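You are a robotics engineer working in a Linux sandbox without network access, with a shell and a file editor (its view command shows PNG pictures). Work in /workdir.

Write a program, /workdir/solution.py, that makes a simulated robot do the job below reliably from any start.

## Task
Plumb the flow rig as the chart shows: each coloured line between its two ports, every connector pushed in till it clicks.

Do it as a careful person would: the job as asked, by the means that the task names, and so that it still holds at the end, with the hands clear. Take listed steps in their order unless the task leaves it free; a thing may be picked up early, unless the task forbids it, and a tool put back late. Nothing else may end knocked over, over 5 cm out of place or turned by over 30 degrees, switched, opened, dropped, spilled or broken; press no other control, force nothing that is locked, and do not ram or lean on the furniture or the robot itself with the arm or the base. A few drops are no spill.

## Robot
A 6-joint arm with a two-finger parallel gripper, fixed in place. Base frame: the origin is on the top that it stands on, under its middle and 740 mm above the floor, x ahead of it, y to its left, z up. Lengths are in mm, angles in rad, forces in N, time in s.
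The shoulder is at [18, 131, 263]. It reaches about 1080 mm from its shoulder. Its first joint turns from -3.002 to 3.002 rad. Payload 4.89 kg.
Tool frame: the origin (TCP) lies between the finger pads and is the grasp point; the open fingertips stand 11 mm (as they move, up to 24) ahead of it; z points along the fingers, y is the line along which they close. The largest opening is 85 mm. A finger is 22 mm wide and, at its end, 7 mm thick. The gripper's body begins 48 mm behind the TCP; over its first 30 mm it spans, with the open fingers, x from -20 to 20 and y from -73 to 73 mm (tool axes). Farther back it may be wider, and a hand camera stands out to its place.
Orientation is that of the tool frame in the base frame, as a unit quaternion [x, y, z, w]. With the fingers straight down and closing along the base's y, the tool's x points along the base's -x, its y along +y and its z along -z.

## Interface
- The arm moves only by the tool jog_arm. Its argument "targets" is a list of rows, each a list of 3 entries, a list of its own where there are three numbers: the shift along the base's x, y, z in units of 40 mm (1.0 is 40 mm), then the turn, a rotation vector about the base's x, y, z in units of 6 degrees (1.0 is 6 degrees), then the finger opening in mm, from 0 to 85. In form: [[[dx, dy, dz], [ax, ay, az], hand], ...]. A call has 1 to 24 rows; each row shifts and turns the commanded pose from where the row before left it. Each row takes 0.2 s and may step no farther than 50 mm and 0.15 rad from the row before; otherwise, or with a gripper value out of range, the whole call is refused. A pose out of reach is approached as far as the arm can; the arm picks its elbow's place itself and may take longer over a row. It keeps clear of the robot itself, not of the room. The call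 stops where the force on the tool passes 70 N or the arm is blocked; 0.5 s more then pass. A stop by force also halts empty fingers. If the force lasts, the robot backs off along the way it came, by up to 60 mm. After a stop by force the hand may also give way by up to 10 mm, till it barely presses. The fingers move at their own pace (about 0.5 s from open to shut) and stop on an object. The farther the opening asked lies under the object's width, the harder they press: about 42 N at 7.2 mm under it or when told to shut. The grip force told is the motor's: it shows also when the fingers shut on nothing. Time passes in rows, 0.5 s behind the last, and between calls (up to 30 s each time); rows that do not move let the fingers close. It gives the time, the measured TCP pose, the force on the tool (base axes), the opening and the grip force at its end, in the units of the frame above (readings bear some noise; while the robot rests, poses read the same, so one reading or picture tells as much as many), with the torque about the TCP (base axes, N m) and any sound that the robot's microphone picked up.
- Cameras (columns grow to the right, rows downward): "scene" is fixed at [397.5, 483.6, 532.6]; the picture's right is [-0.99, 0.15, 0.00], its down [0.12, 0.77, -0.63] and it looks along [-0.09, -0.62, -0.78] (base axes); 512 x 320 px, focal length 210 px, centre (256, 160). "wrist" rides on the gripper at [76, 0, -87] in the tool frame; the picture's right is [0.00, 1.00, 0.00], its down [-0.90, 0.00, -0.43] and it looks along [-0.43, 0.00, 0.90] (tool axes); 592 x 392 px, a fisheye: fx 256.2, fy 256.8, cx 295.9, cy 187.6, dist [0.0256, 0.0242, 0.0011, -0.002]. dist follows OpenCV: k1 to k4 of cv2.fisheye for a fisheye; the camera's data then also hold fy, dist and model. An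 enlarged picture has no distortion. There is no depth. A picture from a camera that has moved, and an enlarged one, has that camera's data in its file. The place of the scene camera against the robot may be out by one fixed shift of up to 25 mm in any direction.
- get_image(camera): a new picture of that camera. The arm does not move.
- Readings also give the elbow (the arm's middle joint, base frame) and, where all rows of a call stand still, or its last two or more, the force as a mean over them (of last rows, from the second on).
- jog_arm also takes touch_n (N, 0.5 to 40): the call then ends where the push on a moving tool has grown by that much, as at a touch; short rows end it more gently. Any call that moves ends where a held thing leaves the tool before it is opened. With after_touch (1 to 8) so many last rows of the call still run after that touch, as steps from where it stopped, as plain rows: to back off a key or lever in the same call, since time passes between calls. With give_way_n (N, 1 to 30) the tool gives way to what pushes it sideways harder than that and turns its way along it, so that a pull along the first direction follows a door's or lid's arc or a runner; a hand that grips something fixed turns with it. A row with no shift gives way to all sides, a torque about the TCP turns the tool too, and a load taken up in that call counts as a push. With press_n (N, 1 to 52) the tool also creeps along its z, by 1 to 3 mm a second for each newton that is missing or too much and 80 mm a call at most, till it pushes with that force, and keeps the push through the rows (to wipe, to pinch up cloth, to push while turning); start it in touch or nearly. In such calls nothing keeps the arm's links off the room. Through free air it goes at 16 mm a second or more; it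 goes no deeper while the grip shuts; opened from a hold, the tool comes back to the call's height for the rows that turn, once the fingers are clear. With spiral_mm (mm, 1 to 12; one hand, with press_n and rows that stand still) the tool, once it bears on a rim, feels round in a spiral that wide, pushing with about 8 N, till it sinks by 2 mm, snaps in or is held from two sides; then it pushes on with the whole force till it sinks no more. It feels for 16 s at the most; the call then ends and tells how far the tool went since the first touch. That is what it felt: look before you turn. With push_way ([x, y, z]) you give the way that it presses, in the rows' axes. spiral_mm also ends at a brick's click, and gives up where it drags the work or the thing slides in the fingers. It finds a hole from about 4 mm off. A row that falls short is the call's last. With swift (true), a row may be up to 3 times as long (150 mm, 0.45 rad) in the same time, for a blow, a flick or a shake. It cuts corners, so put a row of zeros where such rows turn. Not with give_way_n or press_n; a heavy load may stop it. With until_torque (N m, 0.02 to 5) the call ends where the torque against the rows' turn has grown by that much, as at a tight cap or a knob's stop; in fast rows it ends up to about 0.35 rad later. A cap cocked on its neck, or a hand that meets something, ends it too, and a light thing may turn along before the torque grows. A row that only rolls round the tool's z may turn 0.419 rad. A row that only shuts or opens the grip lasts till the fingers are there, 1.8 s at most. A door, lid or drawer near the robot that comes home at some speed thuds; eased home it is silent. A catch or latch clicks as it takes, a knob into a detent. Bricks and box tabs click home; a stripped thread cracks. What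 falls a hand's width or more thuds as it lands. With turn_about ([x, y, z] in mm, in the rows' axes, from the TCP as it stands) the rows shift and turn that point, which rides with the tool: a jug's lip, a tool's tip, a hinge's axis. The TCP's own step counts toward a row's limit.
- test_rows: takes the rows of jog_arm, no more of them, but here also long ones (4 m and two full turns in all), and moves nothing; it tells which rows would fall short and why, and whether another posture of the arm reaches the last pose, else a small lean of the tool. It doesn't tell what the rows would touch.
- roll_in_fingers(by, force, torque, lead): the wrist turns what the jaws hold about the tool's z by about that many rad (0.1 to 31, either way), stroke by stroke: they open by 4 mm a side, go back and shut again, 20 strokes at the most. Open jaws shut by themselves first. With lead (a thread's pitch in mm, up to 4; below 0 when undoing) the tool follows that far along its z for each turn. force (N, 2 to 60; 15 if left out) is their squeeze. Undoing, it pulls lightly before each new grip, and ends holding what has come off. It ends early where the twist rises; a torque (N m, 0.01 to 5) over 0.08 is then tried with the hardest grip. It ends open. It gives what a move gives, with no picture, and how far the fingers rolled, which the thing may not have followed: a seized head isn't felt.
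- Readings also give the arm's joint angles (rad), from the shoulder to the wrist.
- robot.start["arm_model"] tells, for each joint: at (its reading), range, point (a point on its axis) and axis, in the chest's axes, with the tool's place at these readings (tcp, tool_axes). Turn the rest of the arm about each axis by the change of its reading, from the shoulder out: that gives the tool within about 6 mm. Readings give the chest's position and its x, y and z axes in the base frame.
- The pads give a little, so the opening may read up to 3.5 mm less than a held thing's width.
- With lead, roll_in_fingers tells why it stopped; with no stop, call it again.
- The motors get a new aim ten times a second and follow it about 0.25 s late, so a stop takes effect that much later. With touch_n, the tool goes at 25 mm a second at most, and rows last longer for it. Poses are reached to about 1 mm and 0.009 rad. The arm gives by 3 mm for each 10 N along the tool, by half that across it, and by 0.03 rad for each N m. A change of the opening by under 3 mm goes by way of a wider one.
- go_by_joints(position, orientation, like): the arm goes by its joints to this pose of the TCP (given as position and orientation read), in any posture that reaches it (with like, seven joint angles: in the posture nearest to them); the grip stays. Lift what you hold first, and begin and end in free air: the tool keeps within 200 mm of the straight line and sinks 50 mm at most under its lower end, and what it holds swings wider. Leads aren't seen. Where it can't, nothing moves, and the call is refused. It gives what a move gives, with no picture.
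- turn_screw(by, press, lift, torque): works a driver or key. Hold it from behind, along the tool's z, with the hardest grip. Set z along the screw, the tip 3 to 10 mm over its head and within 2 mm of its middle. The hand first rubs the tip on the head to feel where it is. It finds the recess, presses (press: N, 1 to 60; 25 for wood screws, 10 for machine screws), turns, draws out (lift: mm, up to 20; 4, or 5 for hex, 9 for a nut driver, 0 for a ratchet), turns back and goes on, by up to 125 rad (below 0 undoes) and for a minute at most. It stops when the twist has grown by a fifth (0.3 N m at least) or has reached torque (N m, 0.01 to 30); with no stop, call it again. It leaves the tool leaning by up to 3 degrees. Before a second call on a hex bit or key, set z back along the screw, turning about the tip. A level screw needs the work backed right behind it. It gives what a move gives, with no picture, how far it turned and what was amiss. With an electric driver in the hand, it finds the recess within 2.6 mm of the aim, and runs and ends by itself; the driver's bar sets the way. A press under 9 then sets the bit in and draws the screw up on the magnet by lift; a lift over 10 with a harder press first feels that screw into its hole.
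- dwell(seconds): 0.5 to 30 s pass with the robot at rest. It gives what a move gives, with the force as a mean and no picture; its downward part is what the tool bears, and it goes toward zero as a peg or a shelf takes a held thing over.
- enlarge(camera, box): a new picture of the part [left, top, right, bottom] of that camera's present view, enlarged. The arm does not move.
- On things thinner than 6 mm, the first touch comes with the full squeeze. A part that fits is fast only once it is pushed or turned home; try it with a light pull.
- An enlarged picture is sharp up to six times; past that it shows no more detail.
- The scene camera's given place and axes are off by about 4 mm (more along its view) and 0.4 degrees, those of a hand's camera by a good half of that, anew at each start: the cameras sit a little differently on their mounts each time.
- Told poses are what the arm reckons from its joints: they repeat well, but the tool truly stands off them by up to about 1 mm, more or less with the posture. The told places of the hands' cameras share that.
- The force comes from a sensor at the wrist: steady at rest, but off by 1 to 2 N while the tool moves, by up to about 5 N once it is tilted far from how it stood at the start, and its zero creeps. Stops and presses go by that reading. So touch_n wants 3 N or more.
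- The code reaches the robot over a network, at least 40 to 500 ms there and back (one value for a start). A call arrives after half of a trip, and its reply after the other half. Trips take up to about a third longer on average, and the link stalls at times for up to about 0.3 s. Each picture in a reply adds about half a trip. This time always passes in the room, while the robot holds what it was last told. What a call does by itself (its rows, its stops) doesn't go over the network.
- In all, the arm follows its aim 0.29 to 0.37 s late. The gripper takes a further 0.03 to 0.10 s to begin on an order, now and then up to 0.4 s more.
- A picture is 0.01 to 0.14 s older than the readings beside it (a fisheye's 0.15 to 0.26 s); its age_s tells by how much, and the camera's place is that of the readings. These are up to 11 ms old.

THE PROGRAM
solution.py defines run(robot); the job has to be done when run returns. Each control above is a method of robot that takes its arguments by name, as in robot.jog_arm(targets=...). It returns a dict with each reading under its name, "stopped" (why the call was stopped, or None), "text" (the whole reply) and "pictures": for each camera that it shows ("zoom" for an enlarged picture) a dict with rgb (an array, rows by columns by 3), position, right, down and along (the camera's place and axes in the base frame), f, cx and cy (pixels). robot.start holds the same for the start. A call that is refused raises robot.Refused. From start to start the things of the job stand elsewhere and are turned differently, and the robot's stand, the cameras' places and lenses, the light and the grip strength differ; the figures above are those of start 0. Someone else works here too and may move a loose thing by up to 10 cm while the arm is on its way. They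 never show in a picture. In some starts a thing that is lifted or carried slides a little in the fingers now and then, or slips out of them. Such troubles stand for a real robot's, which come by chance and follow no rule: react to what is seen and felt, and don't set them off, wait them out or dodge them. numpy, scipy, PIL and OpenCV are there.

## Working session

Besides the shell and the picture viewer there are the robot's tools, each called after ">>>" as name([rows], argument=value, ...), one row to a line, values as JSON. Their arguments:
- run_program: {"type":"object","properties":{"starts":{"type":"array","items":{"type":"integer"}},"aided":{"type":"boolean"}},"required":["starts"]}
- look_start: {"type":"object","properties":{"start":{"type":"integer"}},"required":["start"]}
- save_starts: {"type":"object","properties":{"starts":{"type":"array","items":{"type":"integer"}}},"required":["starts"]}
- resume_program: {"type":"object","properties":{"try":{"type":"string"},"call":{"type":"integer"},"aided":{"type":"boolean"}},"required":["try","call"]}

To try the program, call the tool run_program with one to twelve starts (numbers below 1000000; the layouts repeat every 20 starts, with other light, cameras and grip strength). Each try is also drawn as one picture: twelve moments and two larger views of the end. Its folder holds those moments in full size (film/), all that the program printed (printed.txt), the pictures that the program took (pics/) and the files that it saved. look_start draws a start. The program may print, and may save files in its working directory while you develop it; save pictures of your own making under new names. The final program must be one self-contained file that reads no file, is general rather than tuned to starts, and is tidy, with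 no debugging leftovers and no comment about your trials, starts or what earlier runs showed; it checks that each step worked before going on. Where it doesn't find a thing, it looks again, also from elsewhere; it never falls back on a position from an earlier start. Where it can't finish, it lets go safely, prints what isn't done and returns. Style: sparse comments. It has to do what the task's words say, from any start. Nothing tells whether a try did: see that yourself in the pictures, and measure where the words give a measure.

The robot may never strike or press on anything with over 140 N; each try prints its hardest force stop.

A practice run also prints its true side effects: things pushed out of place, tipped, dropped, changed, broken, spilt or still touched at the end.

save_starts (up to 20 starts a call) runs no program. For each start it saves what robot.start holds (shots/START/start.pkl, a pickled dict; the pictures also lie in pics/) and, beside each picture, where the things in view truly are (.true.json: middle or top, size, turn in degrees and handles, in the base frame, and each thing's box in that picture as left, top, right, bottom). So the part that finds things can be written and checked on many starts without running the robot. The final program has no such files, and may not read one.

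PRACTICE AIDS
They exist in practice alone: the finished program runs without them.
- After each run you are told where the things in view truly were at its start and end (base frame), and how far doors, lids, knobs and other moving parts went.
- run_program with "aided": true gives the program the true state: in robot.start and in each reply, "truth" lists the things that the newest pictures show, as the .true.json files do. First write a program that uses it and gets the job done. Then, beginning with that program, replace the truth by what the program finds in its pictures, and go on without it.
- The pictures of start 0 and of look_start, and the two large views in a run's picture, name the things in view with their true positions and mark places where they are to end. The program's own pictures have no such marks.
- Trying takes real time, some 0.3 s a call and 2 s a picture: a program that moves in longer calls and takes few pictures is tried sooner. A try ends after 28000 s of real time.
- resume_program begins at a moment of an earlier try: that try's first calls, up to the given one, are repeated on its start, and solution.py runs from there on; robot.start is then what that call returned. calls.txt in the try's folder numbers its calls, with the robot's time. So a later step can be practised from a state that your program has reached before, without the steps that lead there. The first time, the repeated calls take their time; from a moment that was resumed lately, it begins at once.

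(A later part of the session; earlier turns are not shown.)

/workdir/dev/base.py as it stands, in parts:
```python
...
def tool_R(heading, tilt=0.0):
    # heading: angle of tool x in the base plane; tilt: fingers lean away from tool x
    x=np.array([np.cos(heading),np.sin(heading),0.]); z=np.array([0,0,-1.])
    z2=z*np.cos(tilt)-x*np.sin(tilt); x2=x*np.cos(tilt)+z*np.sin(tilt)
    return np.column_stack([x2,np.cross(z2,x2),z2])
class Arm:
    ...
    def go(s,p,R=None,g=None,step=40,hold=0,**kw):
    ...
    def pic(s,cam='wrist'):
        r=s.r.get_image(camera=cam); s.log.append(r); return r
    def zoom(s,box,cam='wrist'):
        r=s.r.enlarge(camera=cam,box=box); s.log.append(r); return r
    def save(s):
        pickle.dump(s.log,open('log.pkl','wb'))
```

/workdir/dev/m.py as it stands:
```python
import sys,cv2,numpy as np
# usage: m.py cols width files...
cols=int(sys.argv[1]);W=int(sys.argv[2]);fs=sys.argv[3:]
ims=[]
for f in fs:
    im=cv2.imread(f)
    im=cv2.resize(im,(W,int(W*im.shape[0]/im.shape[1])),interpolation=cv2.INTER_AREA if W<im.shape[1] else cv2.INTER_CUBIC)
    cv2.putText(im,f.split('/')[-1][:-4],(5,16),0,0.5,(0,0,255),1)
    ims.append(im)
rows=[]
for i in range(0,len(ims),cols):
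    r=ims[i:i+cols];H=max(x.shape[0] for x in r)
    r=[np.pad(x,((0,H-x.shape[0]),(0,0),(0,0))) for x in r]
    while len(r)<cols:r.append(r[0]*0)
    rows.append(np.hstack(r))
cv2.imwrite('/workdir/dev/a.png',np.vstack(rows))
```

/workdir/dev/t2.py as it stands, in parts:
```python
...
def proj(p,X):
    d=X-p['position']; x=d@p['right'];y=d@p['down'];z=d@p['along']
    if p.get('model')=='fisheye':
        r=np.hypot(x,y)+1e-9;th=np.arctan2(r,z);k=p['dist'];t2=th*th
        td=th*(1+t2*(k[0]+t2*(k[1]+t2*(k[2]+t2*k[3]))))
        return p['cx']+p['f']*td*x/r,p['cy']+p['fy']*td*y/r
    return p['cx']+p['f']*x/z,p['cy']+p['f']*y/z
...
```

>>> resume_program(try="runs/006_start10", call=27)

```text
start 10: the program ran to its end; ended at 80 s after 42 calls; force stops 0; side effects: rig green line a is still touched; picture: runs/008_start10/film.png
truly, at the start (base frame, mm): blue line middle [785.0, 85.0, 3.0]; blue luer connector middle [803.0, -16.0, 6.0], turned 178.0 degrees; blue luer connector middle [759.0, -14.0, 6.0], turned 178.0 degrees; red line middle [553.0, 35.0, 3.0]; red luer connector middle [588.0, -62.0, 6.0], turned -173.0 degrees; red luer connector middle [544.0, -68.0, 6.0], turned -173.0 degrees; yellow line middle [923.0, 79.0, 3.0]; yellow luer connector middle [893.0, -20.0, 6.0], turned 151.0 degrees; yellow luer connector middle [855.0, 2.0, 6.0], turned 151.0 degrees; green line middle [696.0, 84.0, 3.0]; green luer connector middle [699.0, -19.0, 6.0], turned 169.0 degrees; green luer connector middle [656.0, -11.0, 6.0], turned 169.0 degrees
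truly, at the end (base frame, mm): blue line middle [785.0, 85.0, 3.0]; blue luer connector middle [803.0, -16.0, 6.0], turned 178.0 degrees; blue luer connector middle [759.0, -14.0, 6.0], turned 178.0 degrees; red line middle [553.0, 35.0, 3.0]; red luer connector middle [588.0, -62.0, 6.0], turned -173.0 degrees; red luer connector middle [544.0, -68.0, 6.0], turned -173.0 degrees; yellow line middle [923.0, 79.0, 3.0]; yellow luer connector middle [893.0, -20.0, 6.0], turned 151.0 degrees; yellow luer connector middle [855.0, 2.0, 6.0], turned 151.0 degrees; green line middle [572.0, -1.0, 14.0]; green luer connector middle [580.0, -106.0, 44.0], turned -180.0 degrees; green luer connector middle [664.0, 62.0, 6.0], turned -49.0 degrees; plumbing chart middle [754.0, -365.0, 193.0], turned 179.0 degrees
9] [0.697, 0.699, -0.113, 0.115] [-1.87, 25.81, 4.52] [0.65, -0.11, -0.03] 12.1 [('stopped', None)]
    55.6 [579.7, -122.2, 65.9] [0.697, 0.699, -0.113, 0.115] [-0.82, 22.22, 1.95] [0.65, -0.11, -0.03] 12.1 [('stopped', None)]
    56.9 [579.7, -122.1, 65.8] [0.697, 0.698, -0.115, 0.117] [-0.2, 16.56, 1.34] [0.56, -0.1, -0.01] 12.1 [('stopped', None)]
    58.2 [579.7, -122.0, 65.7] [0.697, 0.697, -0.116, 0.118] [0.12, 13.25, 0.81] [0.45, -0.03, -0.01] 12.1 [('stopped', None)]
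    59.6 [579.8, -121.9, 65.6] [0.697, 0.697, -0.119, 0.12] [-1.76, 8.41, 0.63] [0.32, -0.1, -0.02] 12.1 [('stopped', None)]
    60.9 [579.8, -121.9, 65.6] [0.697, 0.697, -0.12, 0.121] [-1.78, 5.16, 0.52] [0.24, -0.04, -0.02] 12.1 [('stopped', None)]
    62.2 [579.8, -121.8, 65.5] [0.697, 0.696, -0.121, 0.121] [-1.5, 2.32, -0.11] [0.18, -0.04, -0.01] 12.1 [('stopped', None)]
    63.6 [579.8, -121.7, 65.4] [0.697, 0.696, -0.122, 0.124] [-0.76, -3.81, -0.62] [0.12, -0.05, 0.0] 12.1 [('stopped', None)]
    64.9 [579.8, -121.6, 65.3] [0.697, 0.695, -0.123, 0.125] [-0.56, -7.28, -0.77] [0.07, -0.06, 0.02] 12.1 [('stopped', None)]
    66.2 [579.9, -117.9, 65.5] [0.697, 0.696, -0.121, 0.123] [0.82, -3.27, 0.52] [0.27, -0.02, 0.02] 12.1 [('stopped', None)]
    67.6 [579.4, -116.1, 65.4] [0.697, 0.696, -0.122, 0.123] [0.62, -1.73, 0.66] [0.26, 0.08, -0.03] 12.1 [('stopped', None)]
    68.9 [579.7, -115.2, 65.3] [0.697, 0.696, -0.121, 0.123] [-0.26, -2.08, 0.43] [0.28, -0.01, -0.01] 12.1 [('stopped', None)]
    70.3 [579.4, -113.3, 65.3] [0.697, 0.696, -0.121, 0.123] [0.38, -1.84, 0.6] [0.28, 0.08, -0.04] 12.1 [('stopped', None)]
    71.6 [579.4, -112.2, 65.2] [0.697, 0.696, -0.121, 0.123] [-0.01, -1.95, 0.73] [0.28, -0.02, 0.0] 12.1 [('stopped', None)]
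    72.9 [580.0, -110.1, 65.1] [0.697, 0.696, -0.121, 0.123] [-0.08, -1.57, 0.59] [0.21, 0.0, -0.02] 12.1 [('stopped', None)]
    74.2 [579.9, -109.2, 65.2] [0.697, 0.696, -0.121, 0.123] [-0.11, -1.93, 1.26] [0.3, 0.03, -0.03] 12.1 [('stopped', None)]
    75.6 [579.6, -107.2, 64.8] [0.697, 0.696, -0.121, 0.123] [0.1, -2.11, 0.57] [0.29, 0.03, -0.04] 12.1 [('stopped', None)]
    76.9 [579.6, -106.1, 64.9] [0.697, 0.696, -0.121, 0.123] [-0.4, -2.03, 0.59] [0.26, -0.06, 0.0] 12.1 [('stopped', None)]
    78.3 [579.3, -104.2, 65.0] [0.697, 0.696, -0.121, 0.123] [-0.4, -1.95, 0.26] [0.26, -0.06, 0.0] 12.1 [('stopped', None)]
    79.6 [580.1, -103.2, 64.7] [0.697, 0.696, -0.121, 0.123] [-0.32, -1.91, 0.42] [0.25, -0.03, -0.02] 12.1 [('stopped', None)]
```

```bash
cd /workdir/runs/008_start10/; head -26 printed.txt; cd pics; python3 /workdir/dev/m.py 7 280 $(ls *.png | tail -n 7)
```

```text
    30.5 [579.1, -114.9, 64.9] [0.697, 0.696, -0.121, 0.123] [-0.04, -0.92, 0.24] [0.1, 0.0, 0.0] 12.1 [('stopped', None)]
    31.9 [579.9, -114.5, 64.7] [0.697, 0.696, -0.121, 0.123] [-0.39, -1.05, 0.2] [0.14, -0.02, 0.01] 12.1 [('stopped', None)]
    33.5 [580.0, -115.5, 64.9] [0.697, 0.696, -0.121, 0.123] [-0.15, -1.44, 0.33] [0.19, 0.0, -0.01] 12.1 [('stopped', None)]
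    34.8 [579.8, -117.0, 65.6] [0.697, 0.696, -0.121, 0.122] [-0.51, 0.14, 0.19] [0.12, 0.05, -0.03] 12.1 [('stopped', None)]
    36.2 [579.7, -117.5, 65.6] [0.697, 0.696, -0.121, 0.122] [-0.5, 1.41, 0.28] [0.13, 0.04, -0.02] 12.1 [('stopped', None)]
    37.5 [580.0, -118.8, 65.5] [0.697, 0.696, -0.12, 0.121] [-1.09, 2.8, 0.29] [0.18, 0.03, -0.03] 12.1 [('stopped', None)]
    38.8 [580.0, -119.2, 65.5] [0.697, 0.696, -0.12, 0.121] [-1.26, 4.18, 0.49] [0.23, 0.0, -0.02] 12.1 [('stopped', None)]
    40.4 [580.0, -120.1, 65.5] [0.697, 0.697, -0.12, 0.121] [-1.55, 5.28, 0.98] [0.26, 0.04, -0.04] 12.1 [('stopped', None)]
    41.7 [580.0, -120.6, 65.5] [0.697, 0.697, -0.119, 0.12] [-1.69, 6.85, 1.03] [0.21, 0.02, -0.04] 12.1 [('stopped', None)]
    43.0 [579.9, -121.4, 65.3] [0.697, 0.697, -0.118, 0.12] [0.46, 8.69, 0.96] [0.37, -0.03, 0.02] 12.1 [('stopped', None)]
    44.3 [579.9, -121.8, 65.4] [0.696, 0.698, -0.117, 0.12] [0.73, 9.39, 0.77] [0.37, -0.01, 0.01] 12.1 [('stopped', None)]
    45.7 [579.7, -122.0, 65.7] [0.697, 0.697, -0.116, 0.118] [0.44, 12.68, 1.35] [0.43, -0.04, -0.03] 12.1 [('stopped', None)]
    47.2 [579.7, -122.1, 65.8] [0.697, 0.698, -0.116, 0.118] [0.18, 16.32, 1.61] [0.42, -0.01, -0.04] 12.1 [('stopped', None)]
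    48.5 [579.7, -122.1, 65.8] [0.697, 0.698, -0.114, 0.117] [-0.19, 19.14, 1.72] [0.5, -0.03, -0.05] 12.1 [('stopped', None)]
    49.9 [579.7, -122.2, 65.9] [0.697, 0.698, -0.114, 0.116] [-0.6, 22.31, 2.07] [0.55, -0.05, -0.05] 12.1 [('stopped', None)]
    51.2 [579.7, -122.2, 65.9] [0.697, 0.699, -0.112, 0.115] [-0.79, 25.42, 2.28] [0.66, -0.03, -0.07] 12.1 [('stopped', None)]
    52.5 [579.7, -122.3, 66.0] [0.697, 0.699, -0.111, 0.114] [-2.28, 31.11, 5.31] [0.69, -0.06, -0.06] 12.1 [('stopped', None)]
    54.2 [579.7, -122.2, 65.9] [0.697, 0.699, -0.113, 0.115] [-1.87, 25.81, 4.52] [0.65, -0.11, -0.03] 12.1 [('stopped', None)]
    55.6 [579.7, -122.2, 65.9] [0.697, 0.699, -0.113, 0.115] [-0.82, 22.22, 1.95] [0.65, -0.11, -0.03] 12.1 [('stopped', None)]
    56.9 [579.7, -122.1, 65.8] [0.697, 0.698, -0.115, 0.117] [-0.2, 16.56, 1.34] [0.56, -0.1, -0.01] 12.1 [('stopped', None)]
    58.2 [579.7, -122.0, 65.7] [0.697, 0.697, -0.116, 0.118] [0.12, 13.25, 0.81] [0.45, -0.03, -0.01] 12.1 [('stopped', None)]
    59.6 [579.8, -121.9, 65.6] [0.697, 0.697, -0.119, 0.12] [-1.76, 8.41, 0.63] [0.32, -0.1, -0.02] 12.1 [('stopped', None)]
    60.9 [579.8, -121.9, 65.6] [0.697, 0.697, -0.12, 0.121] [-1.78, 5.16, 0.52] [0.24, -0.04, -0.02] 12.1 [('stopped', None)]
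    62.2 [579.8, -121.8, 65.5] [0.697, 0.696, -0.121, 0.121] [-1.5, 2.32, -0.11] [0.18, -0.04, -0.01] 12.1 [('stopped', None)]
    63.6 [579.8, -121.7, 65.4] [0.697, 0.696, -0.122, 0.124] [-0.76, -3.81, -0.62] [0.12, -0.05, 0.0] 12.1 [('stopped', None)]
    64.9 [579.8, -121.6, 65.3] [0.697, 0.695, -0.123, 0.125] [-0.56, -7.28, -0.77] [0.07, -0.06, 0.02] 12.1 [('stopped', None)]
```

View /workdir/dev/a.png

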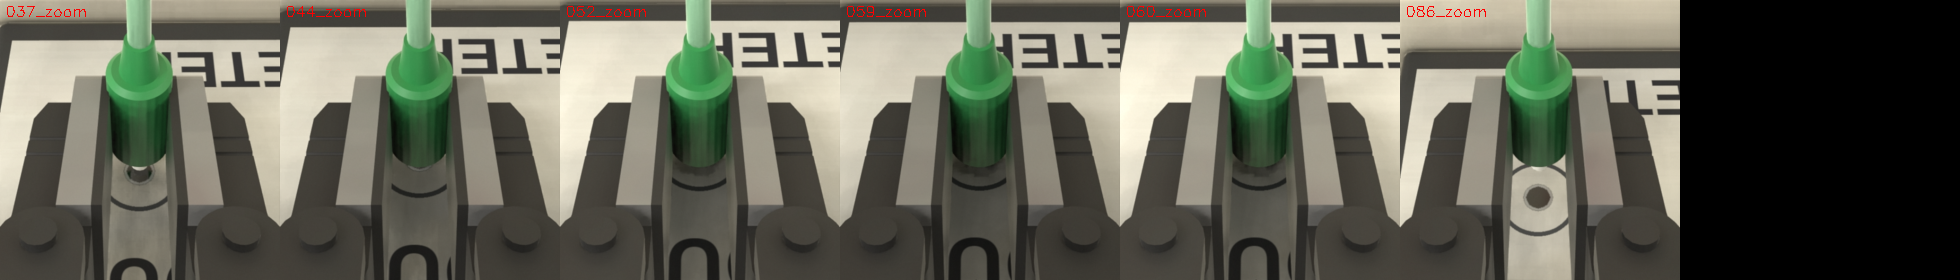

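```bash
cd /workdir; cat dev/base.py > solution.py; cat >> solution.py <<'E'
def run(robot):
    a=Arm(robot); a.log.append(robot.start)
    T=[t for t in robot.start['truth'] if 'luer' in t['name']]
    cfg1=np.mean([t['centre'][1] for t in T])<100
    n=np.array([0,1.,0]) if cfg1 else np.array([-0.72,0.69,0])
    u=np.array([n[1],-n[0],0])
    mid=np.array([720,-50,0.]) if cfg1 else np.array([190,480,0.])
    h=np.arctan2(n[1],n[0])
    a.go([a.p[0],a.p[1],480],hold=1); a.pic()
    a.go(mid+n*60+[0,0,480],tool_R(h,0.0),hold=1); a.pic()
    a.go(mid+n*20+[0,0,260],tool_R(h,0.0),hold=1); a.pic()
    a.zoom([96,0,496,265])
    a.go(mid+n*110+[0,0,110],tool_R(h,0.0),hold=2)
    a.zoom([160,200,260,300]);a.zoom([332,200,432,300])
    a.go(a.p,g=26,hold=4)
    a.zoom([246,195,346,295])
    a.go(mid+n*60+[0,0,170],tool_R(h,0.75),g=85,hold=1); a.zoom([146,60,446,260]); a.zoom([206,200,386,380])
    for s in (-170,0,170):
        a.go(mid+n*20+u*s+[0,0,120],hold=1); a.zoom([146,60,446,260])
    a.save()
E
sed -i "s/^        print('go'.*//" solution.py
```

```text
(no output)
```

>>> run_program(starts=[0,1,2,3,4,5,6,7,8,9], aided=true)

```text
start 0: the program ran to its end; ended at 28 s after 21 calls; force stops 0; side effects: none; picture: runs/009_start0/film.png
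truly, at the start (base frame, mm): blue line middle [795.0, 48.0, 4.0]; blue luer connector middle [774.0, -52.0, 6.0], turned 157.0 degrees; blue luer connector middle [733.0, -34.0, 6.0], turned 154.0 degrees; red line middle [509.0, 23.0, 3.0]; red luer connector middle [577.0, -55.0, 6.0], turned -151.0 degrees; red luer connector middle [538.0, -76.0, 6.0], turned -151.0 degrees; yellow line middle [849.0, 24.0, 3.0]; yellow luer connector middle [869.0, -78.0, 6.0], turned 179.0 degrees; yellow luer connector middle [824.0, -76.0, 6.0], turned 176.0 degrees; green line middle [682.0, 53.0, 3.0]; green luer connector middle [670.0, -49.0, 6.0], turned 161.0 degrees; green luer connector middle [628.0, -35.0, 6.0], turned 161.0 degrees
truly, at the end (base frame, mm): blue line middle [795.0, 48.0, 4.0]; blue luer connector middle [774.0, -52.0, 6.0], turned 157.0 degrees; blue luer connector middle [733.0, -34.0, 6.0], turned 154.0 degrees; red line middle [509.0, 23.0, 3.0]; red luer connector middle [577.0, -55.0, 6.0], turned -151.0 degrees; red luer connector middle [538.0, -76.0, 6.0], turned -151.0 degrees; yellow line middle [849.0, 24.0, 3.0]; yellow luer connector middle [869.0, -78.0, 6.0], turned 179.0 degrees; yellow luer connector middle [824.0, -76.0, 6.0], turned 176.0 degrees; green line middle [682.0, 53.0, 3.0]; green luer connector middle [670.0, -49.0, 6.0], turned 161.0 degrees; green luer connector middle [628.0, -35.0, 6.0], turned 161.0 degrees; plumbing chart middle [811.0, -387.0, 193.0], turned 177.0 degrees

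start 1: the program ran to its end; ended at 24 s after 21 calls; force stops 0; side effects: none; picture: runs/009_start1/film.png
truly, at the start (base frame, mm): blue line middle [855.0, 33.0, 3.0]; red line middle [560.0, 47.0, 4.0]; red luer connector middle [575.0, -54.0, 6.0], turned 178.0 degrees; red luer connector middle [529.0, -52.0, 6.0], turned 173.0 degrees; yellow line middle [962.0, 6.0, 3.0]; green line middle [600.0, 20.0, 3.0]; green luer connector middle [674.0, -50.0, 6.0], turned -147.0 degrees; green luer connector middle [638.0, -75.0, 6.0], turned -146.0 degrees
truly, at the end (base frame, mm): blue line middle [855.0, 33.0, 3.0]; blue luer connector middle [811.0, -59.0, 6.0], turned 142.0 degrees; blue luer connector middle [776.0, -32.0, 6.0], turned 142.0 degrees; red line middle [560.0, 47.0, 4.0]; red luer connector middle [575.0, -54.0, 6.0], turned 178.0 degrees; red luer connector middle [529.0, -52.0, 6.0], turned 173.0 degrees; yellow line middle [962.0, 6.0, 3.0]; yellow luer connector middle [962.0, -97.0, 6.0], turned 168.0 degrees; yellow luer connector middle [919.0, -87.0, 6.0], turned 168.0 degrees; green line middle [600.0, 20.0, 3.0]; green luer connector middle [674.0, -50.0, 6.0], turned -147.0 degrees; green luer connector middle [638.0, -75.0, 6.0], turned -146.0 degrees; plumbing chart middle [735.0, -381.0, 193.0], turned 174.0 degrees

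start 2: the program ran to its end; ended at 20 s after 21 calls; force stops 0; side effects: none; picture: runs/009_start2/film.png
truly, at the start (base frame, mm): blue line middle [209.0, 607.0, 3.0]; blue luer connector middle [296.0, 554.0, 6.0], turned -134.0 degrees; blue luer connector middle [265.0, 522.0, 6.0], turned -134.0 degrees; red line middle [43.0, 468.0, 3.0]; red luer connector middle [87.0, 375.0, 6.0], turned -166.0 degrees; red luer connector middle [45.0, 365.0, 6.0], turned -166.0 degrees; yellow line middle [192.0, 691.0, 3.0]; yellow luer connector middle [292.0, 665.0, 6.0], turned -117.0 degrees; yellow luer connector middle [272.0, 626.0, 6.0], turned -117.0 degrees; green line middle [128.0, 577.0, 3.0]; green luer connector middle [168.0, 482.0, 6.0], turned -170.0 degrees; green luer connector middle [124.0, 474.0, 6.0], turned -170.0 degrees; plumbing chart middle [427.0, 261.0, 193.0], turned -137.0 degrees
truly, at the end (base frame, mm): blue line middle [209.0, 607.0, 3.0]; blue luer connector middle [296.0, 554.0, 6.0], turned -134.0 degrees; blue luer connector middle [265.0, 522.0, 6.0], turned -134.0 degrees; red line middle [43.0, 468.0, 3.0]; red luer connector middle [87.0, 375.0, 6.0], turned -166.0 degrees; yellow line middle [192.0, 691.0, 3.0]; yellow luer connector middle [292.0, 665.0, 6.0], turned -117.0 degrees; yellow luer connector middle [272.0, 626.0, 6.0], turned -117.0 degrees; green line middle [128.0, 577.0, 3.0]; green luer connector middle [168.0, 482.0, 6.0], turned -170.0 degrees; green luer connector middle [124.0, 474.0, 6.0], turned -170.0 degrees; plumbing chart middle [427.0, 261.0, 193.0], turned -137.0 degrees

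start 3: the program ran to its end; ended at 26 s after 21 calls; force stops 0; side effects: none; picture: runs/009_start3/film.png
truly, at the start (base frame, mm): blue line middle [816.0, 50.0, 3.0]; blue luer connector middle [865.0, -39.0, 6.0], turned -164.0 degrees; blue luer connector middle [823.0, -52.0, 6.0], turned -164.0 degrees; red line middle [463.0, 10.0, 3.0]; red luer connector middle [514.0, -79.0, 6.0], turned -162.0 degrees; red luer connector middle [472.0, -92.0, 6.0], turned -162.0 degrees; yellow line middle [964.0, 65.0, 3.0]; yellow luer connector middle [964.0, -38.0, 6.0], turned 168.0 degrees; yellow luer connector middle [921.0, -29.0, 6.0], turned 168.0 degrees; green line middle [658.0, 38.0, 3.0]; green luer connector middle [707.0, -53.0, 6.0], turned -164.0 degrees; green luer connector middle [664.0, -65.0, 6.0], turned -164.0 degrees
truly, at the end (base frame, mm): blue line middle [816.0, 50.0, 3.0]; blue luer connector middle [865.0, -39.0, 6.0], turned -164.0 degrees; blue luer connector middle [823.0, -52.0, 6.0], turned -164.0 degrees; red line middle [463.0, 10.0, 3.0]; red luer connector middle [514.0, -79.0, 6.0], turned -162.0 degrees; red luer connector middle [472.0, -92.0, 6.0], turned -162.0 degrees; yellow line middle [964.0, 65.0, 3.0]; yellow luer connector middle [964.0, -38.0, 6.0], turned 168.0 degrees; yellow luer connector middle [921.0, -29.0, 6.0], turned 168.0 degrees; green line middle [658.0, 38.0, 3.0]; green luer connector middle [707.0, -53.0, 6.0], turned -164.0 degrees; green luer connector middle [664.0, -65.0, 6.0], turned -164.0 degrees; plumbing chart middle [766.0, -378.0, 193.0], turned 177.0 degrees

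start 4: the program ran to its end; ended at 20 s after 21 calls; force stops 0; side effects: none; picture: runs/009_start4/film.png
truly, at the start (base frame, mm): blue line middle [193.0, 591.0, 3.0]; blue luer connector middle [268.0, 521.0, 6.0], turned -145.0 degrees; blue luer connector middle [232.0, 496.0, 6.0], turned -145.0 degrees; red line middle [-43.0, 434.0, 3.0]; red luer connector middle [59.0, 421.0, 6.0], turned -109.0 degrees; red luer connector middle [45.0, 380.0, 6.0], turned -109.0 degrees; yellow line middle [182.0, 707.0, 3.0]; yellow luer connector middle [269.0, 653.0, 6.0], turned -134.0 degrees; yellow luer connector middle [239.0, 621.0, 6.0], turned -134.0 degrees; green line middle [36.0, 494.0, 3.0]; green luer connector middle [136.0, 469.0, 6.0], turned -117.0 degrees; green luer connector middle [116.0, 429.0, 6.0], turned -117.0 degrees; plumbing chart middle [419.0, 228.0, 193.0], turned -136.0 degrees
truly, at the end (base frame, mm): blue line middle [193.0, 591.0, 3.0]; blue luer connector middle [268.0, 521.0, 6.0], turned -145.0 degrees; blue luer connector middle [232.0, 496.0, 6.0], turned -145.0 degrees; yellow line middle [182.0, 707.0, 3.0]; yellow luer connector middle [269.0, 653.0, 6.0], turned -134.0 degrees; yellow luer connector middle [239.0, 621.0, 6.0], turned -134.0 degrees; green line middle [36.0, 494.0, 3.0]; green luer connector middle [136.0, 469.0, 6.0], turned -117.0 degrees; green luer connector middle [116.0, 429.0, 6.0], turned -117.0 degrees; plumbing chart middle [419.0, 228.0, 193.0], turned -136.0 degrees

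start 5: the program ran to its end; ended at 19 s after 21 calls; force stops 0; side effects: none; picture: runs/009_start5/film.png
truly, at the start (base frame, mm): blue line middle [160.0, 555.0, 3.0]; blue luer connector middle [252.0, 509.0, 6.0], turned -129.0 degrees; blue luer connector middle [224.0, 475.0, 6.0], turned -129.0 degrees; red line middle [-42.0, 503.0, 3.0]; red luer connector middle [52.0, 461.0, 6.0], turned -127.0 degrees; red luer connector middle [26.0, 425.0, 6.0], turned -126.0 degrees; yellow line middle [273.0, 645.0, 3.0]; yellow luer connector middle [375.0, 628.0, 6.0], turned -112.0 degrees; yellow luer connector middle [358.0, 587.0, 6.0], turned -112.0 degrees; green line middle [77.0, 445.0, 3.0]; green luer connector middle [178.0, 425.0, 6.0], turned -113.0 degrees; green luer connector middle [161.0, 385.0, 6.0], turned -113.0 degrees
truly, at the end (base frame, mm): blue line middle [160.0, 555.0, 3.0]; blue luer connector middle [252.0, 509.0, 6.0], turned -129.0 degrees; blue luer connector middle [224.0, 475.0, 6.0], turned -129.0 degrees; red line middle [-42.0, 503.0, 3.0]; yellow line middle [273.0, 645.0, 3.0]; yellow luer connector middle [375.0, 628.0, 6.0], turned -112.0 degrees; yellow luer connector middle [358.0, 587.0, 6.0], turned -112.0 degrees; green line middle [77.0, 445.0, 3.0]; green luer connector middle [178.0, 425.0, 6.0], turned -113.0 degrees; green luer connector middle [161.0, 385.0, 6.0], turned -113.0 degrees; plumbing chart middle [404.0, 220.0, 193.0], turned -133.0 degrees

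start 6: the program ran to its end; ended at 23 s after 21 calls; force stops 0; side effects: none; picture: runs/009_start6/film.png
truly, at the start (base frame, mm): blue line middle [767.0, 28.0, 3.0]; blue luer connector middle [791.0, -71.0, 6.0], turned -179.0 degrees; blue luer connector middle [747.0, -72.0, 6.0], turned -179.0 degrees; red line middle [563.0, 103.0, 4.0]; red luer connector middle [566.0, 1.0, 6.0], turned 6.0 degrees; red luer connector middle [531.0, 14.0, 7.0], turned -29.0 degrees; yellow line middle [842.0, 32.0, 3.0]; yellow luer connector middle [900.0, -53.0, 6.0], turned -158.0 degrees; yellow luer connector middle [859.0, -69.0, 6.0], turned -158.0 degrees; green line middle [639.0, 54.0, 3.0]; plumbing chart middle [666.0, -387.0, 193.0], turned 179.0 degrees
truly, at the end (base frame, mm): blue line middle [767.0, 28.0, 3.0]; blue luer connector middle [791.0, -71.0, 6.0], turned -179.0 degrees; blue luer connector middle [747.0, -72.0, 6.0], turned -179.0 degrees; red line middle [563.0, 103.0, 4.0]; red luer connector middle [531.0, 14.0, 7.0], turned -29.0 degrees; yellow line middle [842.0, 32.0, 3.0]; yellow luer connector middle [900.0, -53.0, 6.0], turned -158.0 degrees; yellow luer connector middle [859.0, -69.0, 6.0], turned -158.0 degrees; green line middle [639.0, 54.0, 3.0]; green luer connector middle [671.0, -42.0, 6.0], turned -172.0 degrees; green luer connector middle [631.0, -49.0, 6.0], turned -176.0 degrees; plumbing chart middle [666.0, -387.0, 193.0], turned 179.0 degrees

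start 7: the program ran to its end; ended at 24 s after 21 calls; force stops 0; side effects: none; picture: runs/009_start7/film.png
truly, at the start (base frame, mm): blue line middle [172.0, 533.0, 3.0]; blue luer connector middle [277.0, 547.0, 6.0], turned -95.0 degrees; blue luer connector middle [265.0, 489.0, 6.0], turned -100.0 degrees; red line middle [33.0, 385.0, 3.0]; red luer connector middle [78.0, 292.0, 6.0], turned -166.0 degrees; red luer connector middle [35.0, 282.0, 6.0], turned -166.0 degrees; yellow line middle [247.0, 693.0, 3.0]; yellow luer connector middle [348.0, 676.0, 6.0], turned -112.0 degrees; yellow luer connector middle [332.0, 635.0, 6.0], turned -112.0 degrees; green line middle [145.0, 550.0, 5.0]; green luer connector middle [195.0, 460.0, 6.0], turned -159.0 degrees; green luer connector middle [150.0, 447.0, 6.0], turned -169.0 degrees
truly, at the end (base frame, mm): blue line middle [172.0, 533.0, 3.0]; blue luer connector middle [277.0, 547.0, 6.0], turned -95.0 degrees; blue luer connector middle [265.0, 489.0, 6.0], turned -100.0 degrees; red line middle [33.0, 385.0, 3.0]; red luer connector middle [78.0, 292.0, 6.0], turned -166.0 degrees; red luer connector middle [35.0, 282.0, 6.0], turned -166.0 degrees; yellow line middle [247.0, 693.0, 3.0]; yellow luer connector middle [348.0, 676.0, 6.0], turned -112.0 degrees; yellow luer connector middle [332.0, 635.0, 6.0], turned -112.0 degrees; green line middle [145.0, 550.0, 5.0]; green luer connector middle [195.0, 460.0, 6.0], turned -159.0 degrees; green luer connector middle [150.0, 447.0, 6.0], turned -169.0 degrees; plumbing chart middle [421.0, 248.0, 193.0], turned -140.0 degrees

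start 8: the program ran to its end; ended at 23 s after 21 calls; force stops 0; side effects: none; picture: runs/009_start8/film.png
truly, at the start (base frame, mm): blue line middle [168.0, 552.0, 3.0]; blue luer connector middle [266.0, 524.0, 6.0], turned -119.0 degrees; blue luer connector middle [245.0, 485.0, 6.0], turned -119.0 degrees; red line middle [21.0, 475.0, 3.0]; red luer connector middle [91.0, 401.0, 6.0], turned -148.0 degrees; red luer connector middle [59.0, 380.0, 6.0], turned -147.0 degrees; yellow line middle [237.0, 630.0, 3.0]; yellow luer connector middle [337.0, 607.0, 6.0], turned -115.0 degrees; yellow luer connector middle [318.0, 568.0, 6.0], turned -115.0 degrees; green line middle [88.0, 537.0, 5.0]; green luer connector middle [173.0, 489.0, 7.0], turned 66.0 degrees; green luer connector middle [148.0, 457.0, 6.0], turned 33.0 degrees
truly, at the end (base frame, mm): blue line middle [168.0, 552.0, 3.0]; blue luer connector middle [266.0, 524.0, 6.0], turned -119.0 degrees; blue luer connector middle [245.0, 485.0, 6.0], turned -119.0 degrees; red line middle [21.0, 475.0, 3.0]; red luer connector middle [91.0, 401.0, 6.0], turned -148.0 degrees; red luer connector middle [59.0, 380.0, 6.0], turned -147.0 degrees; yellow line middle [237.0, 630.0, 3.0]; yellow luer connector middle [337.0, 607.0, 6.0], turned -115.0 degrees; yellow luer connector middle [318.0, 568.0, 6.0], turned -115.0 degrees; green line middle [88.0, 537.0, 5.0]; green luer connector middle [173.0, 489.0, 7.0], turned 66.0 degrees; green luer connector middle [148.0, 457.0, 6.0], turned 33.0 degrees; plumbing chart middle [392.0, 204.0, 193.0], turned -133.0 degrees

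start 9: the program ran to its end; ended at 22 s after 21 calls; force stops 0; side effects: none; picture: runs/009_start9/film.png
truly, at the start (base frame, mm): blue line middle [145.0, 592.0, 3.0]; blue luer connector middle [246.0, 577.0, 6.0], turned -111.0 degrees; blue luer connector middle [231.0, 536.0, 6.0], turned -111.0 degrees; red line middle [61.0, 420.0, 3.0]; red luer connector middle [138.0, 351.0, 6.0], turned -144.0 degrees; red luer connector middle [103.0, 325.0, 6.0], turned -144.0 degrees; yellow line middle [350.0, 728.0, 3.0]; yellow luer connector middle [410.0, 644.0, 6.0], turned -157.0 degrees; yellow luer connector middle [369.0, 627.0, 6.0], turned -157.0 degrees; green line middle [62.0, 563.0, 3.0]; green luer connector middle [159.0, 528.0, 6.0], turned -122.0 degrees; green luer connector middle [136.0, 491.0, 6.0], turned -122.0 degrees; plumbing chart middle [392.0, 192.0, 193.0], turned -133.0 degrees
truly, at the end (base frame, mm): blue line middle [145.0, 592.0, 3.0]; blue luer connector middle [246.0, 577.0, 6.0], turned -111.0 degrees; blue luer connector middle [231.0, 536.0, 6.0], turned -111.0 degrees; red line middle [61.0, 420.0, 3.0]; red luer connector middle [138.0, 351.0, 6.0], turned -144.0 degrees; red luer connector middle [103.0, 325.0, 6.0], turned -144.0 degrees; yellow line middle [350.0, 728.0, 3.0]; yellow luer connector middle [410.0, 644.0, 6.0], turned -157.0 degrees; yellow luer connector middle [369.0, 627.0, 6.0], turned -157.0 degrees; green line middle [62.0, 563.0, 3.0]; green luer connector middle [159.0, 528.0, 6.0], turned -122.0 degrees; green luer connector middle [136.0, 491.0, 6.0], turned -122.0 degrees; plumbing chart middle [392.0, 192.0, 193.0], turned -133.0 degrees
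```

```bash
cd /workdir; cat > dev/mm.py <<'E'
import sys,cv2,numpy as np,pickle
# mm.py run starts idxs width
def pics(d):
    out=[]
    for r in pickle.load(open(d+'/log.pkl','rb')):
        for k,p in r.get('pictures',{}).items(): out.append(p)
    return out
if __name__=='__main__':
    run=sys.argv[1];W=int(sys.argv[4]);rows=[]
    for s in sys.argv[2].split(','):
        P=pics(f'runs/{run}_start{s}');r=[]
        for i in sys.argv[3].split(','):
            im=P[int(i)]['rgb'][:,:,::-1]; r.append(cv2.resize(im,(int(W*im.shape[1]/im.shape[0]),W),interpolation=cv2.INTER_AREA))
        rows.append(np.hstack(r))
    M=max(r.shape[1] for r in rows)
    cv2.imwrite('dev/a.png',np.vstack([np.pad(r,((0,0),(0,M-r.shape[1]),(0,0))) for r in rows]))
E
python3 dev/mm.py 009 0,3,5,8 3,5,6,8,9,11 250
```

```text
(no output)
```

View /workdir/dev/a.png

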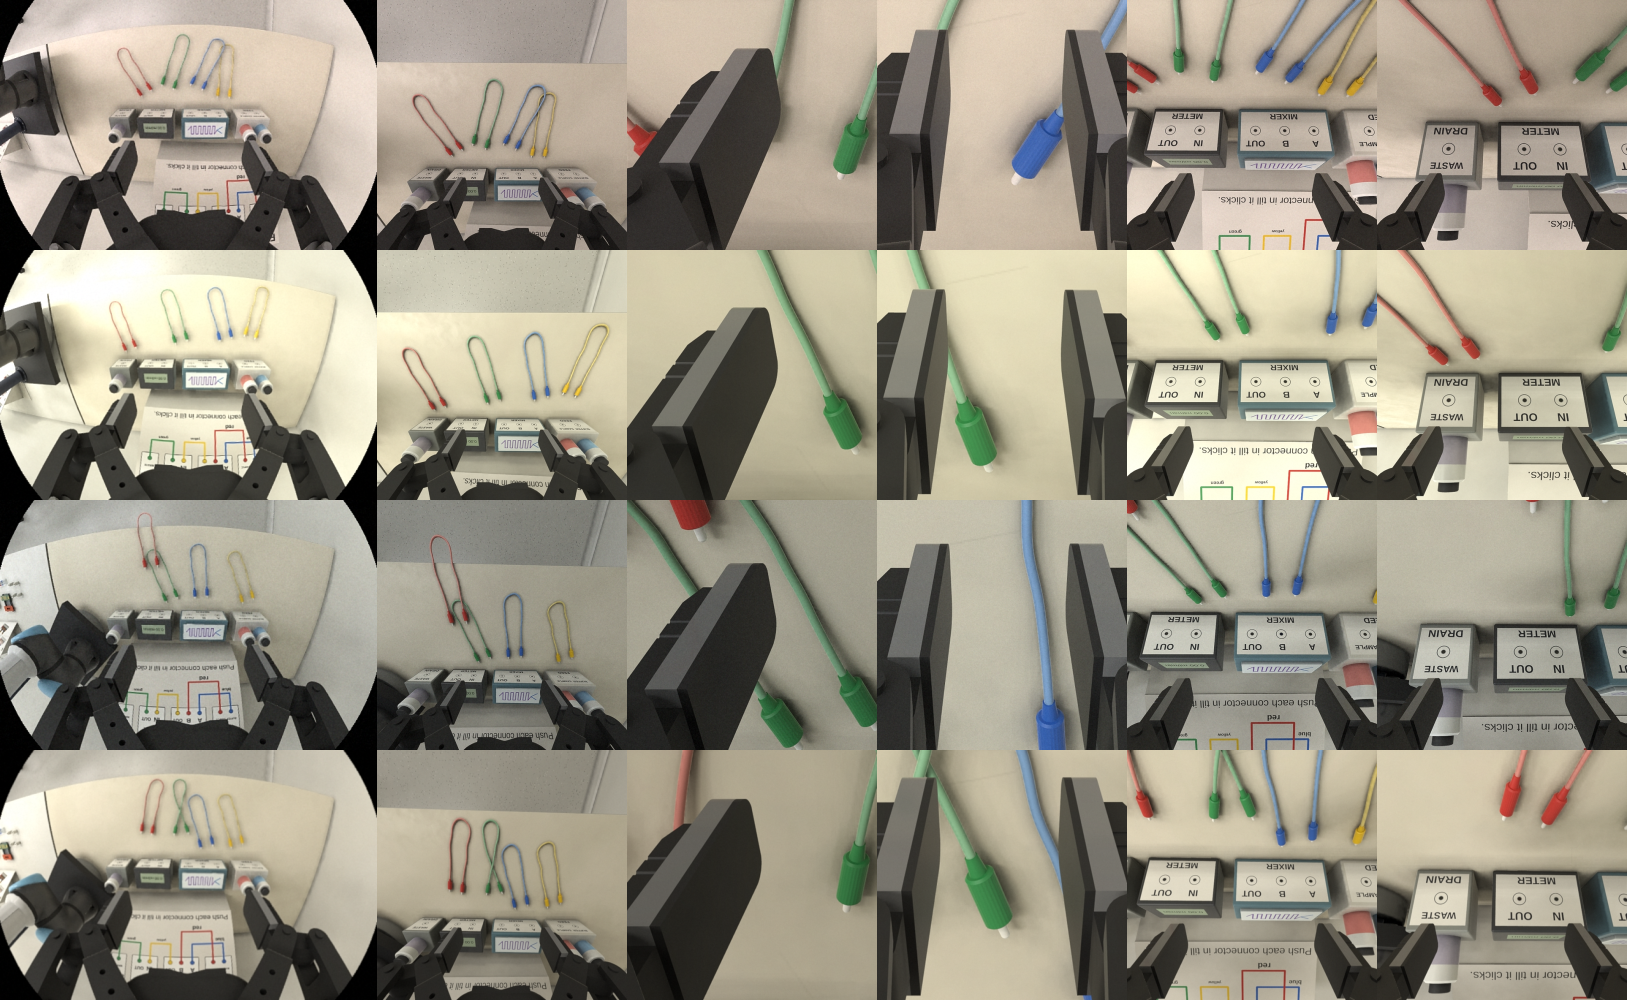

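```bash
cd /workdir; cat > dev/t3.py <<'E'
import sys; sys.path.insert(0,'dev')
import numpy as np, cv2, pickle
from scipy.spatial.transform import Rotation as Rot
from t2 import proj
def load(d):
    out=[];pose=None
    for r in pickle.load(open(d+'/log.pkl','rb')):
        if 'position' in r: pose=(np.array(r['position']),Rot.from_quat(r['orientation']).as_matrix(),r['finger_gap'])
        for k,p in r.get('pictures',{}).items():
            p=dict(p);p['pose']=pose;p['truth']=r.get('truth');out.append(p)
    return out
if __name__=='__main__':
  for s in range(10):
    P=load(f'runs/009_start{s}')
    for i in (6,8,9):
        p=P[i];t,R,g=p['pose']
        if s<3: print(s,i,g,((p['position']-t)@R).round(2),(p['right']@R).round(4),(p['down']@R).round(4),(p['along']@R).round(4),p['f'],p['cx'],p['cy'],p['rgb'].shape)
  P=load('runs/009_start3');ims=[]
  for i,zt in ((6,11),(7,11),(8,22.5)):
    p=P[i];t,R,g=p['pose'];im=p['rgb'].copy()
    for sg in(-1,1):
        C=np.array([[x,sg*y,z] for x in(-11,11) for y in (g/2,g/2+7) for z in (zt-37.5,zt)])
        u,v=proj(p,C@R.T+t)
        for a in range(8):
            for b in (1,2,4):
                if not a&b: cv2.line(im,(int(u[a]),int(v[a])),(int(u[a|b]),int(v[a|b])),(255,0,0),1)
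    ims.append(im)
  cv2.imwrite('dev/a.png',np.hstack(ims)[:,:,::-1])
E
python3 dev/t3.py
```

```text
0 6 85.1 [ 76.15   0.31 -87.39] [ 2.e-04  1.e+00 -3.e-04] [-0.9025  0.     -0.4307] [-4.307e-01  4.000e-04  9.025e-01] 1239.2 766.8 -50.9 (592, 592, 3)
0 8 26.0 [ 76.25   0.31 -87.38] [ 3.e-04  1.e+00 -2.e-04] [-9.025e-01  1.000e-04 -4.308e-01] [-4.308e-01  4.000e-04  9.025e-01] 1413.4 295.2 -40.7 (592, 592, 3)
0 9 85.1 [ 76.06  -0.21 -87.2 ] [ 1.e-03  1.e+00 -9.e-04] [-9.030e-01  5.000e-04 -4.299e-01] [-0.4299  0.0012  0.903 ] 415.7 295.5 354.2 (592, 592, 3)
1 6 85.1 [ 7.54e+01 -5.00e-02 -8.76e+01] [-1.2e-03  1.0e+00  7.0e-04] [-9.032e-01 -7.000e-04 -4.292e-01] [-0.4292 -0.0012  0.9032] 1239.2 766.8 -50.9 (592, 592, 3)
1 8 26.5 [ 75.6   -0.15 -87.5 ] [-1.1e-03  1.0e+00  7.0e-04] [-9.032e-01 -7.000e-04 -4.293e-01] [-0.4293 -0.0012  0.9032] 1413.4 295.2 -40.7 (592, 592, 3)
1 9 85.1 [ 75.13   0.16 -86.78] [-0.      1.      0.0029] [-0.9023  0.0013 -0.4309] [-0.431  -0.0026  0.9024] 415.7 295.5 354.2 (592, 592, 3)
2 6 85.2 [ 75.92  -0.24 -87.26] [-2.4000e-03  1.0001e+00 -1.0000e-04] [-0.9023 -0.0023 -0.431 ] [-4.310e-01 -8.000e-04  9.023e-01] 1239.2 766.8 -50.9 (592, 592, 3)
2 8 25.6 [ 75.92  -0.38 -87.16] [-2.5e-03  1.0e+00 -2.0e-04] [-0.9024 -0.0023 -0.4309] [-4.309e-01 -7.000e-04  9.024e-01] 1413.4 295.2 -40.7 (592, 592, 3)
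2 9 85.2 [ 75.52  -0.39 -87.45] [-0.      1.      0.0018] [-9.021e-01  8.000e-04 -4.316e-01] [-0.4316 -0.0019  0.902 ] 415.7 295.5 354.2 (592, 592, 3)
```

View /workdir/dev/a.png

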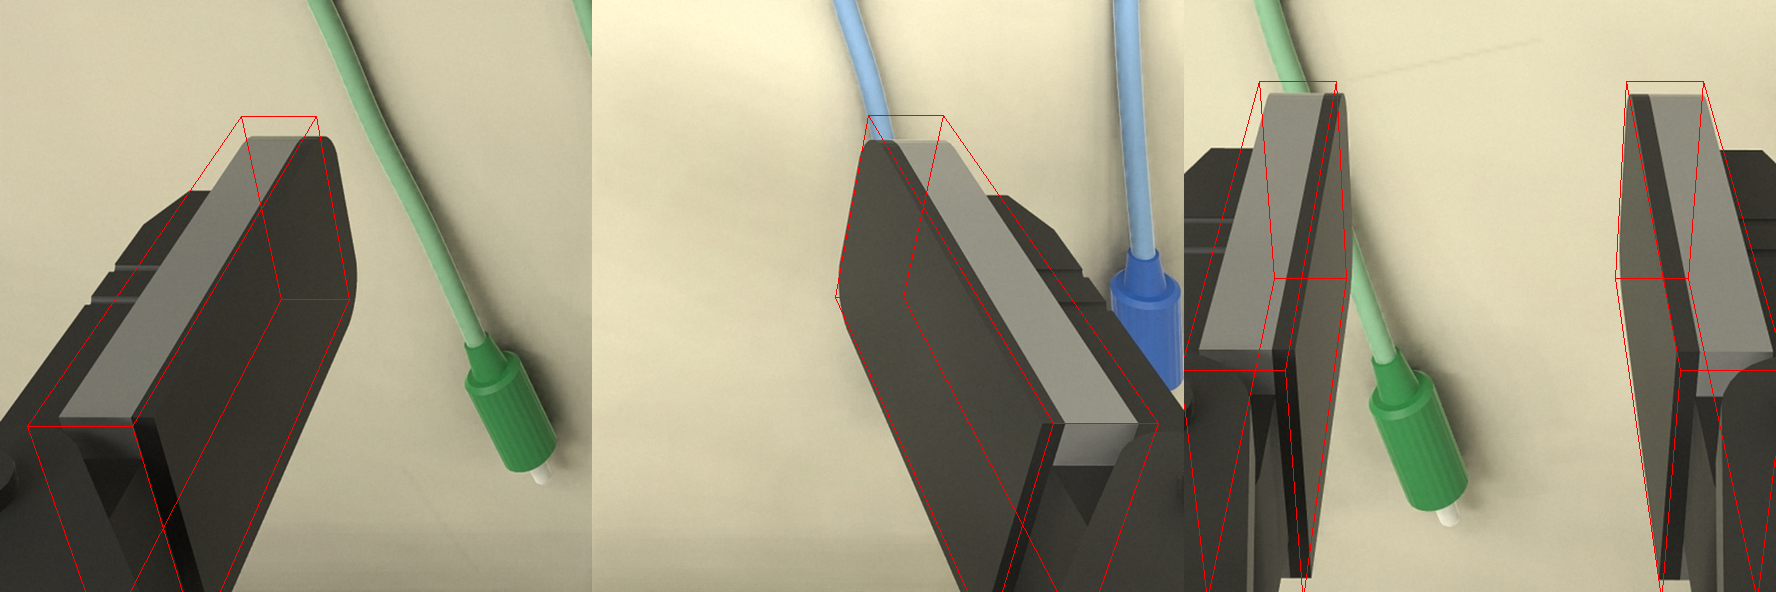

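```bash
cd /workdir; cat > dev/t4.py <<'E'
import sys; sys.path.insert(0,'dev')
import numpy as np, cv2, pickle
from scipy.spatial.transform import Rotation as Rot
from scipy.optimize import least_squares
from scipy.ndimage import map_coordinates, gaussian_filter
from t3 import load
A=[];C=[]
ALL=[load(f'runs/009_start{s}') for s in range(10)]
for P in ALL:
    for p in P[1:]:
        t,R,g=p['pose'];C.append((p['position']-t)@R);A.append(p['along']@R)
print(np.mean(C,0),np.std(C,0),np.mean(A,0),np.std(A,0))
CAM=np.array([75.8,0,-87.3]);a=np.radians(25.5)
AX=np.array([[0,1,0],[-np.cos(a),0,-np.sin(a)],[-np.sin(a),0,np.cos(a)]]).T
def pr(p,X,q):
    d=(X-CAM-q[:3])@(Rot.from_rotvec(q[3:6]).as_matrix()@AX)
    return d[:,:2]/d[:,2:]*p['f']+[p['cx'],p['cy']]
def model(g,zt,sg,m):
    # m: shape tweaks
    y=g/2
    segs=[((11,y+1.8,zt+m[0]),(11,y+5.5,zt+m[0]),(0,0,1),6),((7,y+m[1],zt),(-5,y+m[2],zt),(0,-1,0),10),((-11,y+m[3],zt-6),(-11,y+m[4],zt-30),(0,-1,0),14),((11,y+7+m[5],zt-1.5),(11,y+7+m[5],zt-4.5),(0,1,0),4)]
    X=[];T=[];N=[];I=[]
    for k,(a,b,n,c) in enumerate(segs):
        a=np.array(a,float);b=np.array(b,float)
        for s in np.linspace(0,1,c): X.append(a+s*(b-a));T.append((b-a)/np.linalg.norm(b-a));N.append(n);I.append(k)
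    f=np.array([1,sg,1])
    return np.array(X)*f,np.array(T)*f,np.array(N)*f,np.array(I)
def normals(p,X,T,N,q):
    u=pr(p,X,q);t=pr(p,X+T*.1,q)-u;n=np.c_[-t[:,1],t[:,0]];n/=np.linalg.norm(n,axis=1)[:,None]
    n*=np.sign(np.sum(n*(pr(p,X+N*.1,q)-u),1))[:,None];return u,n
def measure(p,X,T,N,q,reach):
    g=gaussian_filter(p['rgb'].astype(np.float32).mean(2),1.0);gy,gx=np.gradient(g)
    u,n=normals(p,X,T,N,q)
    if reach>10:
        sx,sy=np.meshgrid(np.arange(-reach,reach+1,2),np.arange(-reach,reach+1,2))
        gy2,gx2=np.gradient(gaussian_filter(g,3));sc=0
        for (a,b),(c,d) in zip(u,n):
            co=[b+sy,a+sx];sc=sc+np.clip(map_coordinates(gx2,co,order=0)*c+map_coordinates(gy2,co,order=0)*d,-3,5)
        k=np.unravel_index(sc.argmax(),sc.shape);u=u+[sx[k],sy[k]];reach=8
    s=np.arange(-reach,reach+.1,.25);co=[u[:,1,None]+n[:,1,None]*s,u[:,0,None]+n[:,0,None]*s]
    G=map_coordinates(gx,co,order=1)*n[:,:1]+map_coordinates(gy,co,order=1)*n[:,1:]
    w=np.clip(G-0.6*G.max(1,keepdims=True),0,None)*(abs(s-s[G.argmax(1)][:,None])<3)
    off=(w*s).sum(1)/(w.sum(1)+1e-9)
    return u+n*off[:,None],n
if __name__=='__main__':
  m=np.zeros(6);Q=np.zeros((10,6))
  for it,reach in enumerate((90,6,4)):
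    obs=[[(P[i],sg,measure(P[i],*model(85,11,sg,m)[:3],Q[s],reach)) for i,sg in((6,-1),(7,1))] for s,P in enumerate(ALL)]
    def res(x):
        m=x[:6];Q=x[6:].reshape(10,6);r=[m/1.0]
        for s in range(10):
            for p,sg,(u,n) in obs[s]: r.append(np.sum((pr(p,model(85,11,sg,m)[0],Q[s])-u)*n,1)/0.5)
            r.append(Q[s]/([2,2,2]+[0.003]*3))
        return np.concatenate(r)
    o=least_squares(res,np.r_[m,Q.ravel()],loss='soft_l1',x_scale=np.r_[np.ones(6),np.tile([1,1,1,.003,.003,.003],10)]);m=o.x[:6];Q=o.x[6:].reshape(10,6)
  print(m.round(2));print(np.c_[Q[:,:3],np.degrees(Q[:,3:])].round(2));print(Q.mean(0))
  r=o.fun[6:].reshape(10,-1)[:,:68]*.5;print(np.median(r,0).round(1),np.median(abs(r),1).round(2))
  pickle.dump((m,Q),open('dev/q.pkl','wb'))
E
time python3 dev/t4.py
```

```text
[ 7.56033256e+01 -6.79677107e-02 -8.73894300e+01] [0.31101615 0.26074769 0.23279908] [-4.30300157e-01  4.62607416e-04  9.02692194e-01] [0.00083    0.001444   0.00040499]
[-41.41   1.05   1.08 -12.06 -12.2  -19.46]
[[-2.516e+01  5.400e-01 -5.620e+00  4.400e-01 -2.000e-01  6.700e-01]
 [-2.439e+01  2.300e+00 -4.330e+00  2.100e-01  5.800e-01  2.000e-01]
 [-2.421e+01  1.670e+00 -3.800e+00  8.700e-01 -1.100e+00  1.270e+00]
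 [-2.321e+01  1.120e+00 -3.710e+00  6.500e-01 -5.100e-01  3.800e-01]
 [-2.742e+01  8.300e-01  4.500e-01  7.000e-02  2.000e-02  0.000e+00]
 [-2.524e+01 -1.400e-01 -9.000e-01  3.400e-01  2.000e-02  6.800e-01]
 [-2.607e+01 -9.700e-01  8.700e-01 -4.100e-01  3.300e-01 -4.500e-01]
 [-2.462e+01  1.070e+00 -1.850e+00  2.400e-01 -6.500e-01  7.000e-01]
 [-2.844e+01  2.000e-01  1.710e+00 -1.200e-01 -9.800e-01 -7.000e-02]
 [-2.475e+01 -3.400e-01 -2.060e+00  2.000e-01  3.700e-01  5.500e-01]]
[-2.53512726e+01  6.28517915e-01 -1.92349762e+00  4.35216246e-03
 -3.70791318e-03  6.84511488e-03]
[-0.   0.   0.   0.   0.   0.  -0.  -0.1 -0.1 -0.1 -0.1 -0.1 -0.1 -0.1
  0.  -0.1  0.4  1.  -0.2  1.2  1.  -0.6  0.2 -1.4  1.7 -0.5 -1.6  2.8
  0.2 -1.5 -0.1 -0.1 -0.1 -0.1 -0.  -0.  -0.  -0.  -0.  -0.   0.1  0.1
  0.1  0.1  0.   0.   0.   0.   0.1  0.   0.3 -0.4  0.6 -0.3 -0.3 -0.4
  0.1 -1.9 -0.2  0.3  0.1  0.9 -2.4  0.1 -0.  -0.   0.   0. ] [0.18 0.28 0.23 0.15 0.26 0.18 0.31 0.11 0.06 0.27]
real	0m31.897s
user	0m37.908s
sys	0m0.354s
```

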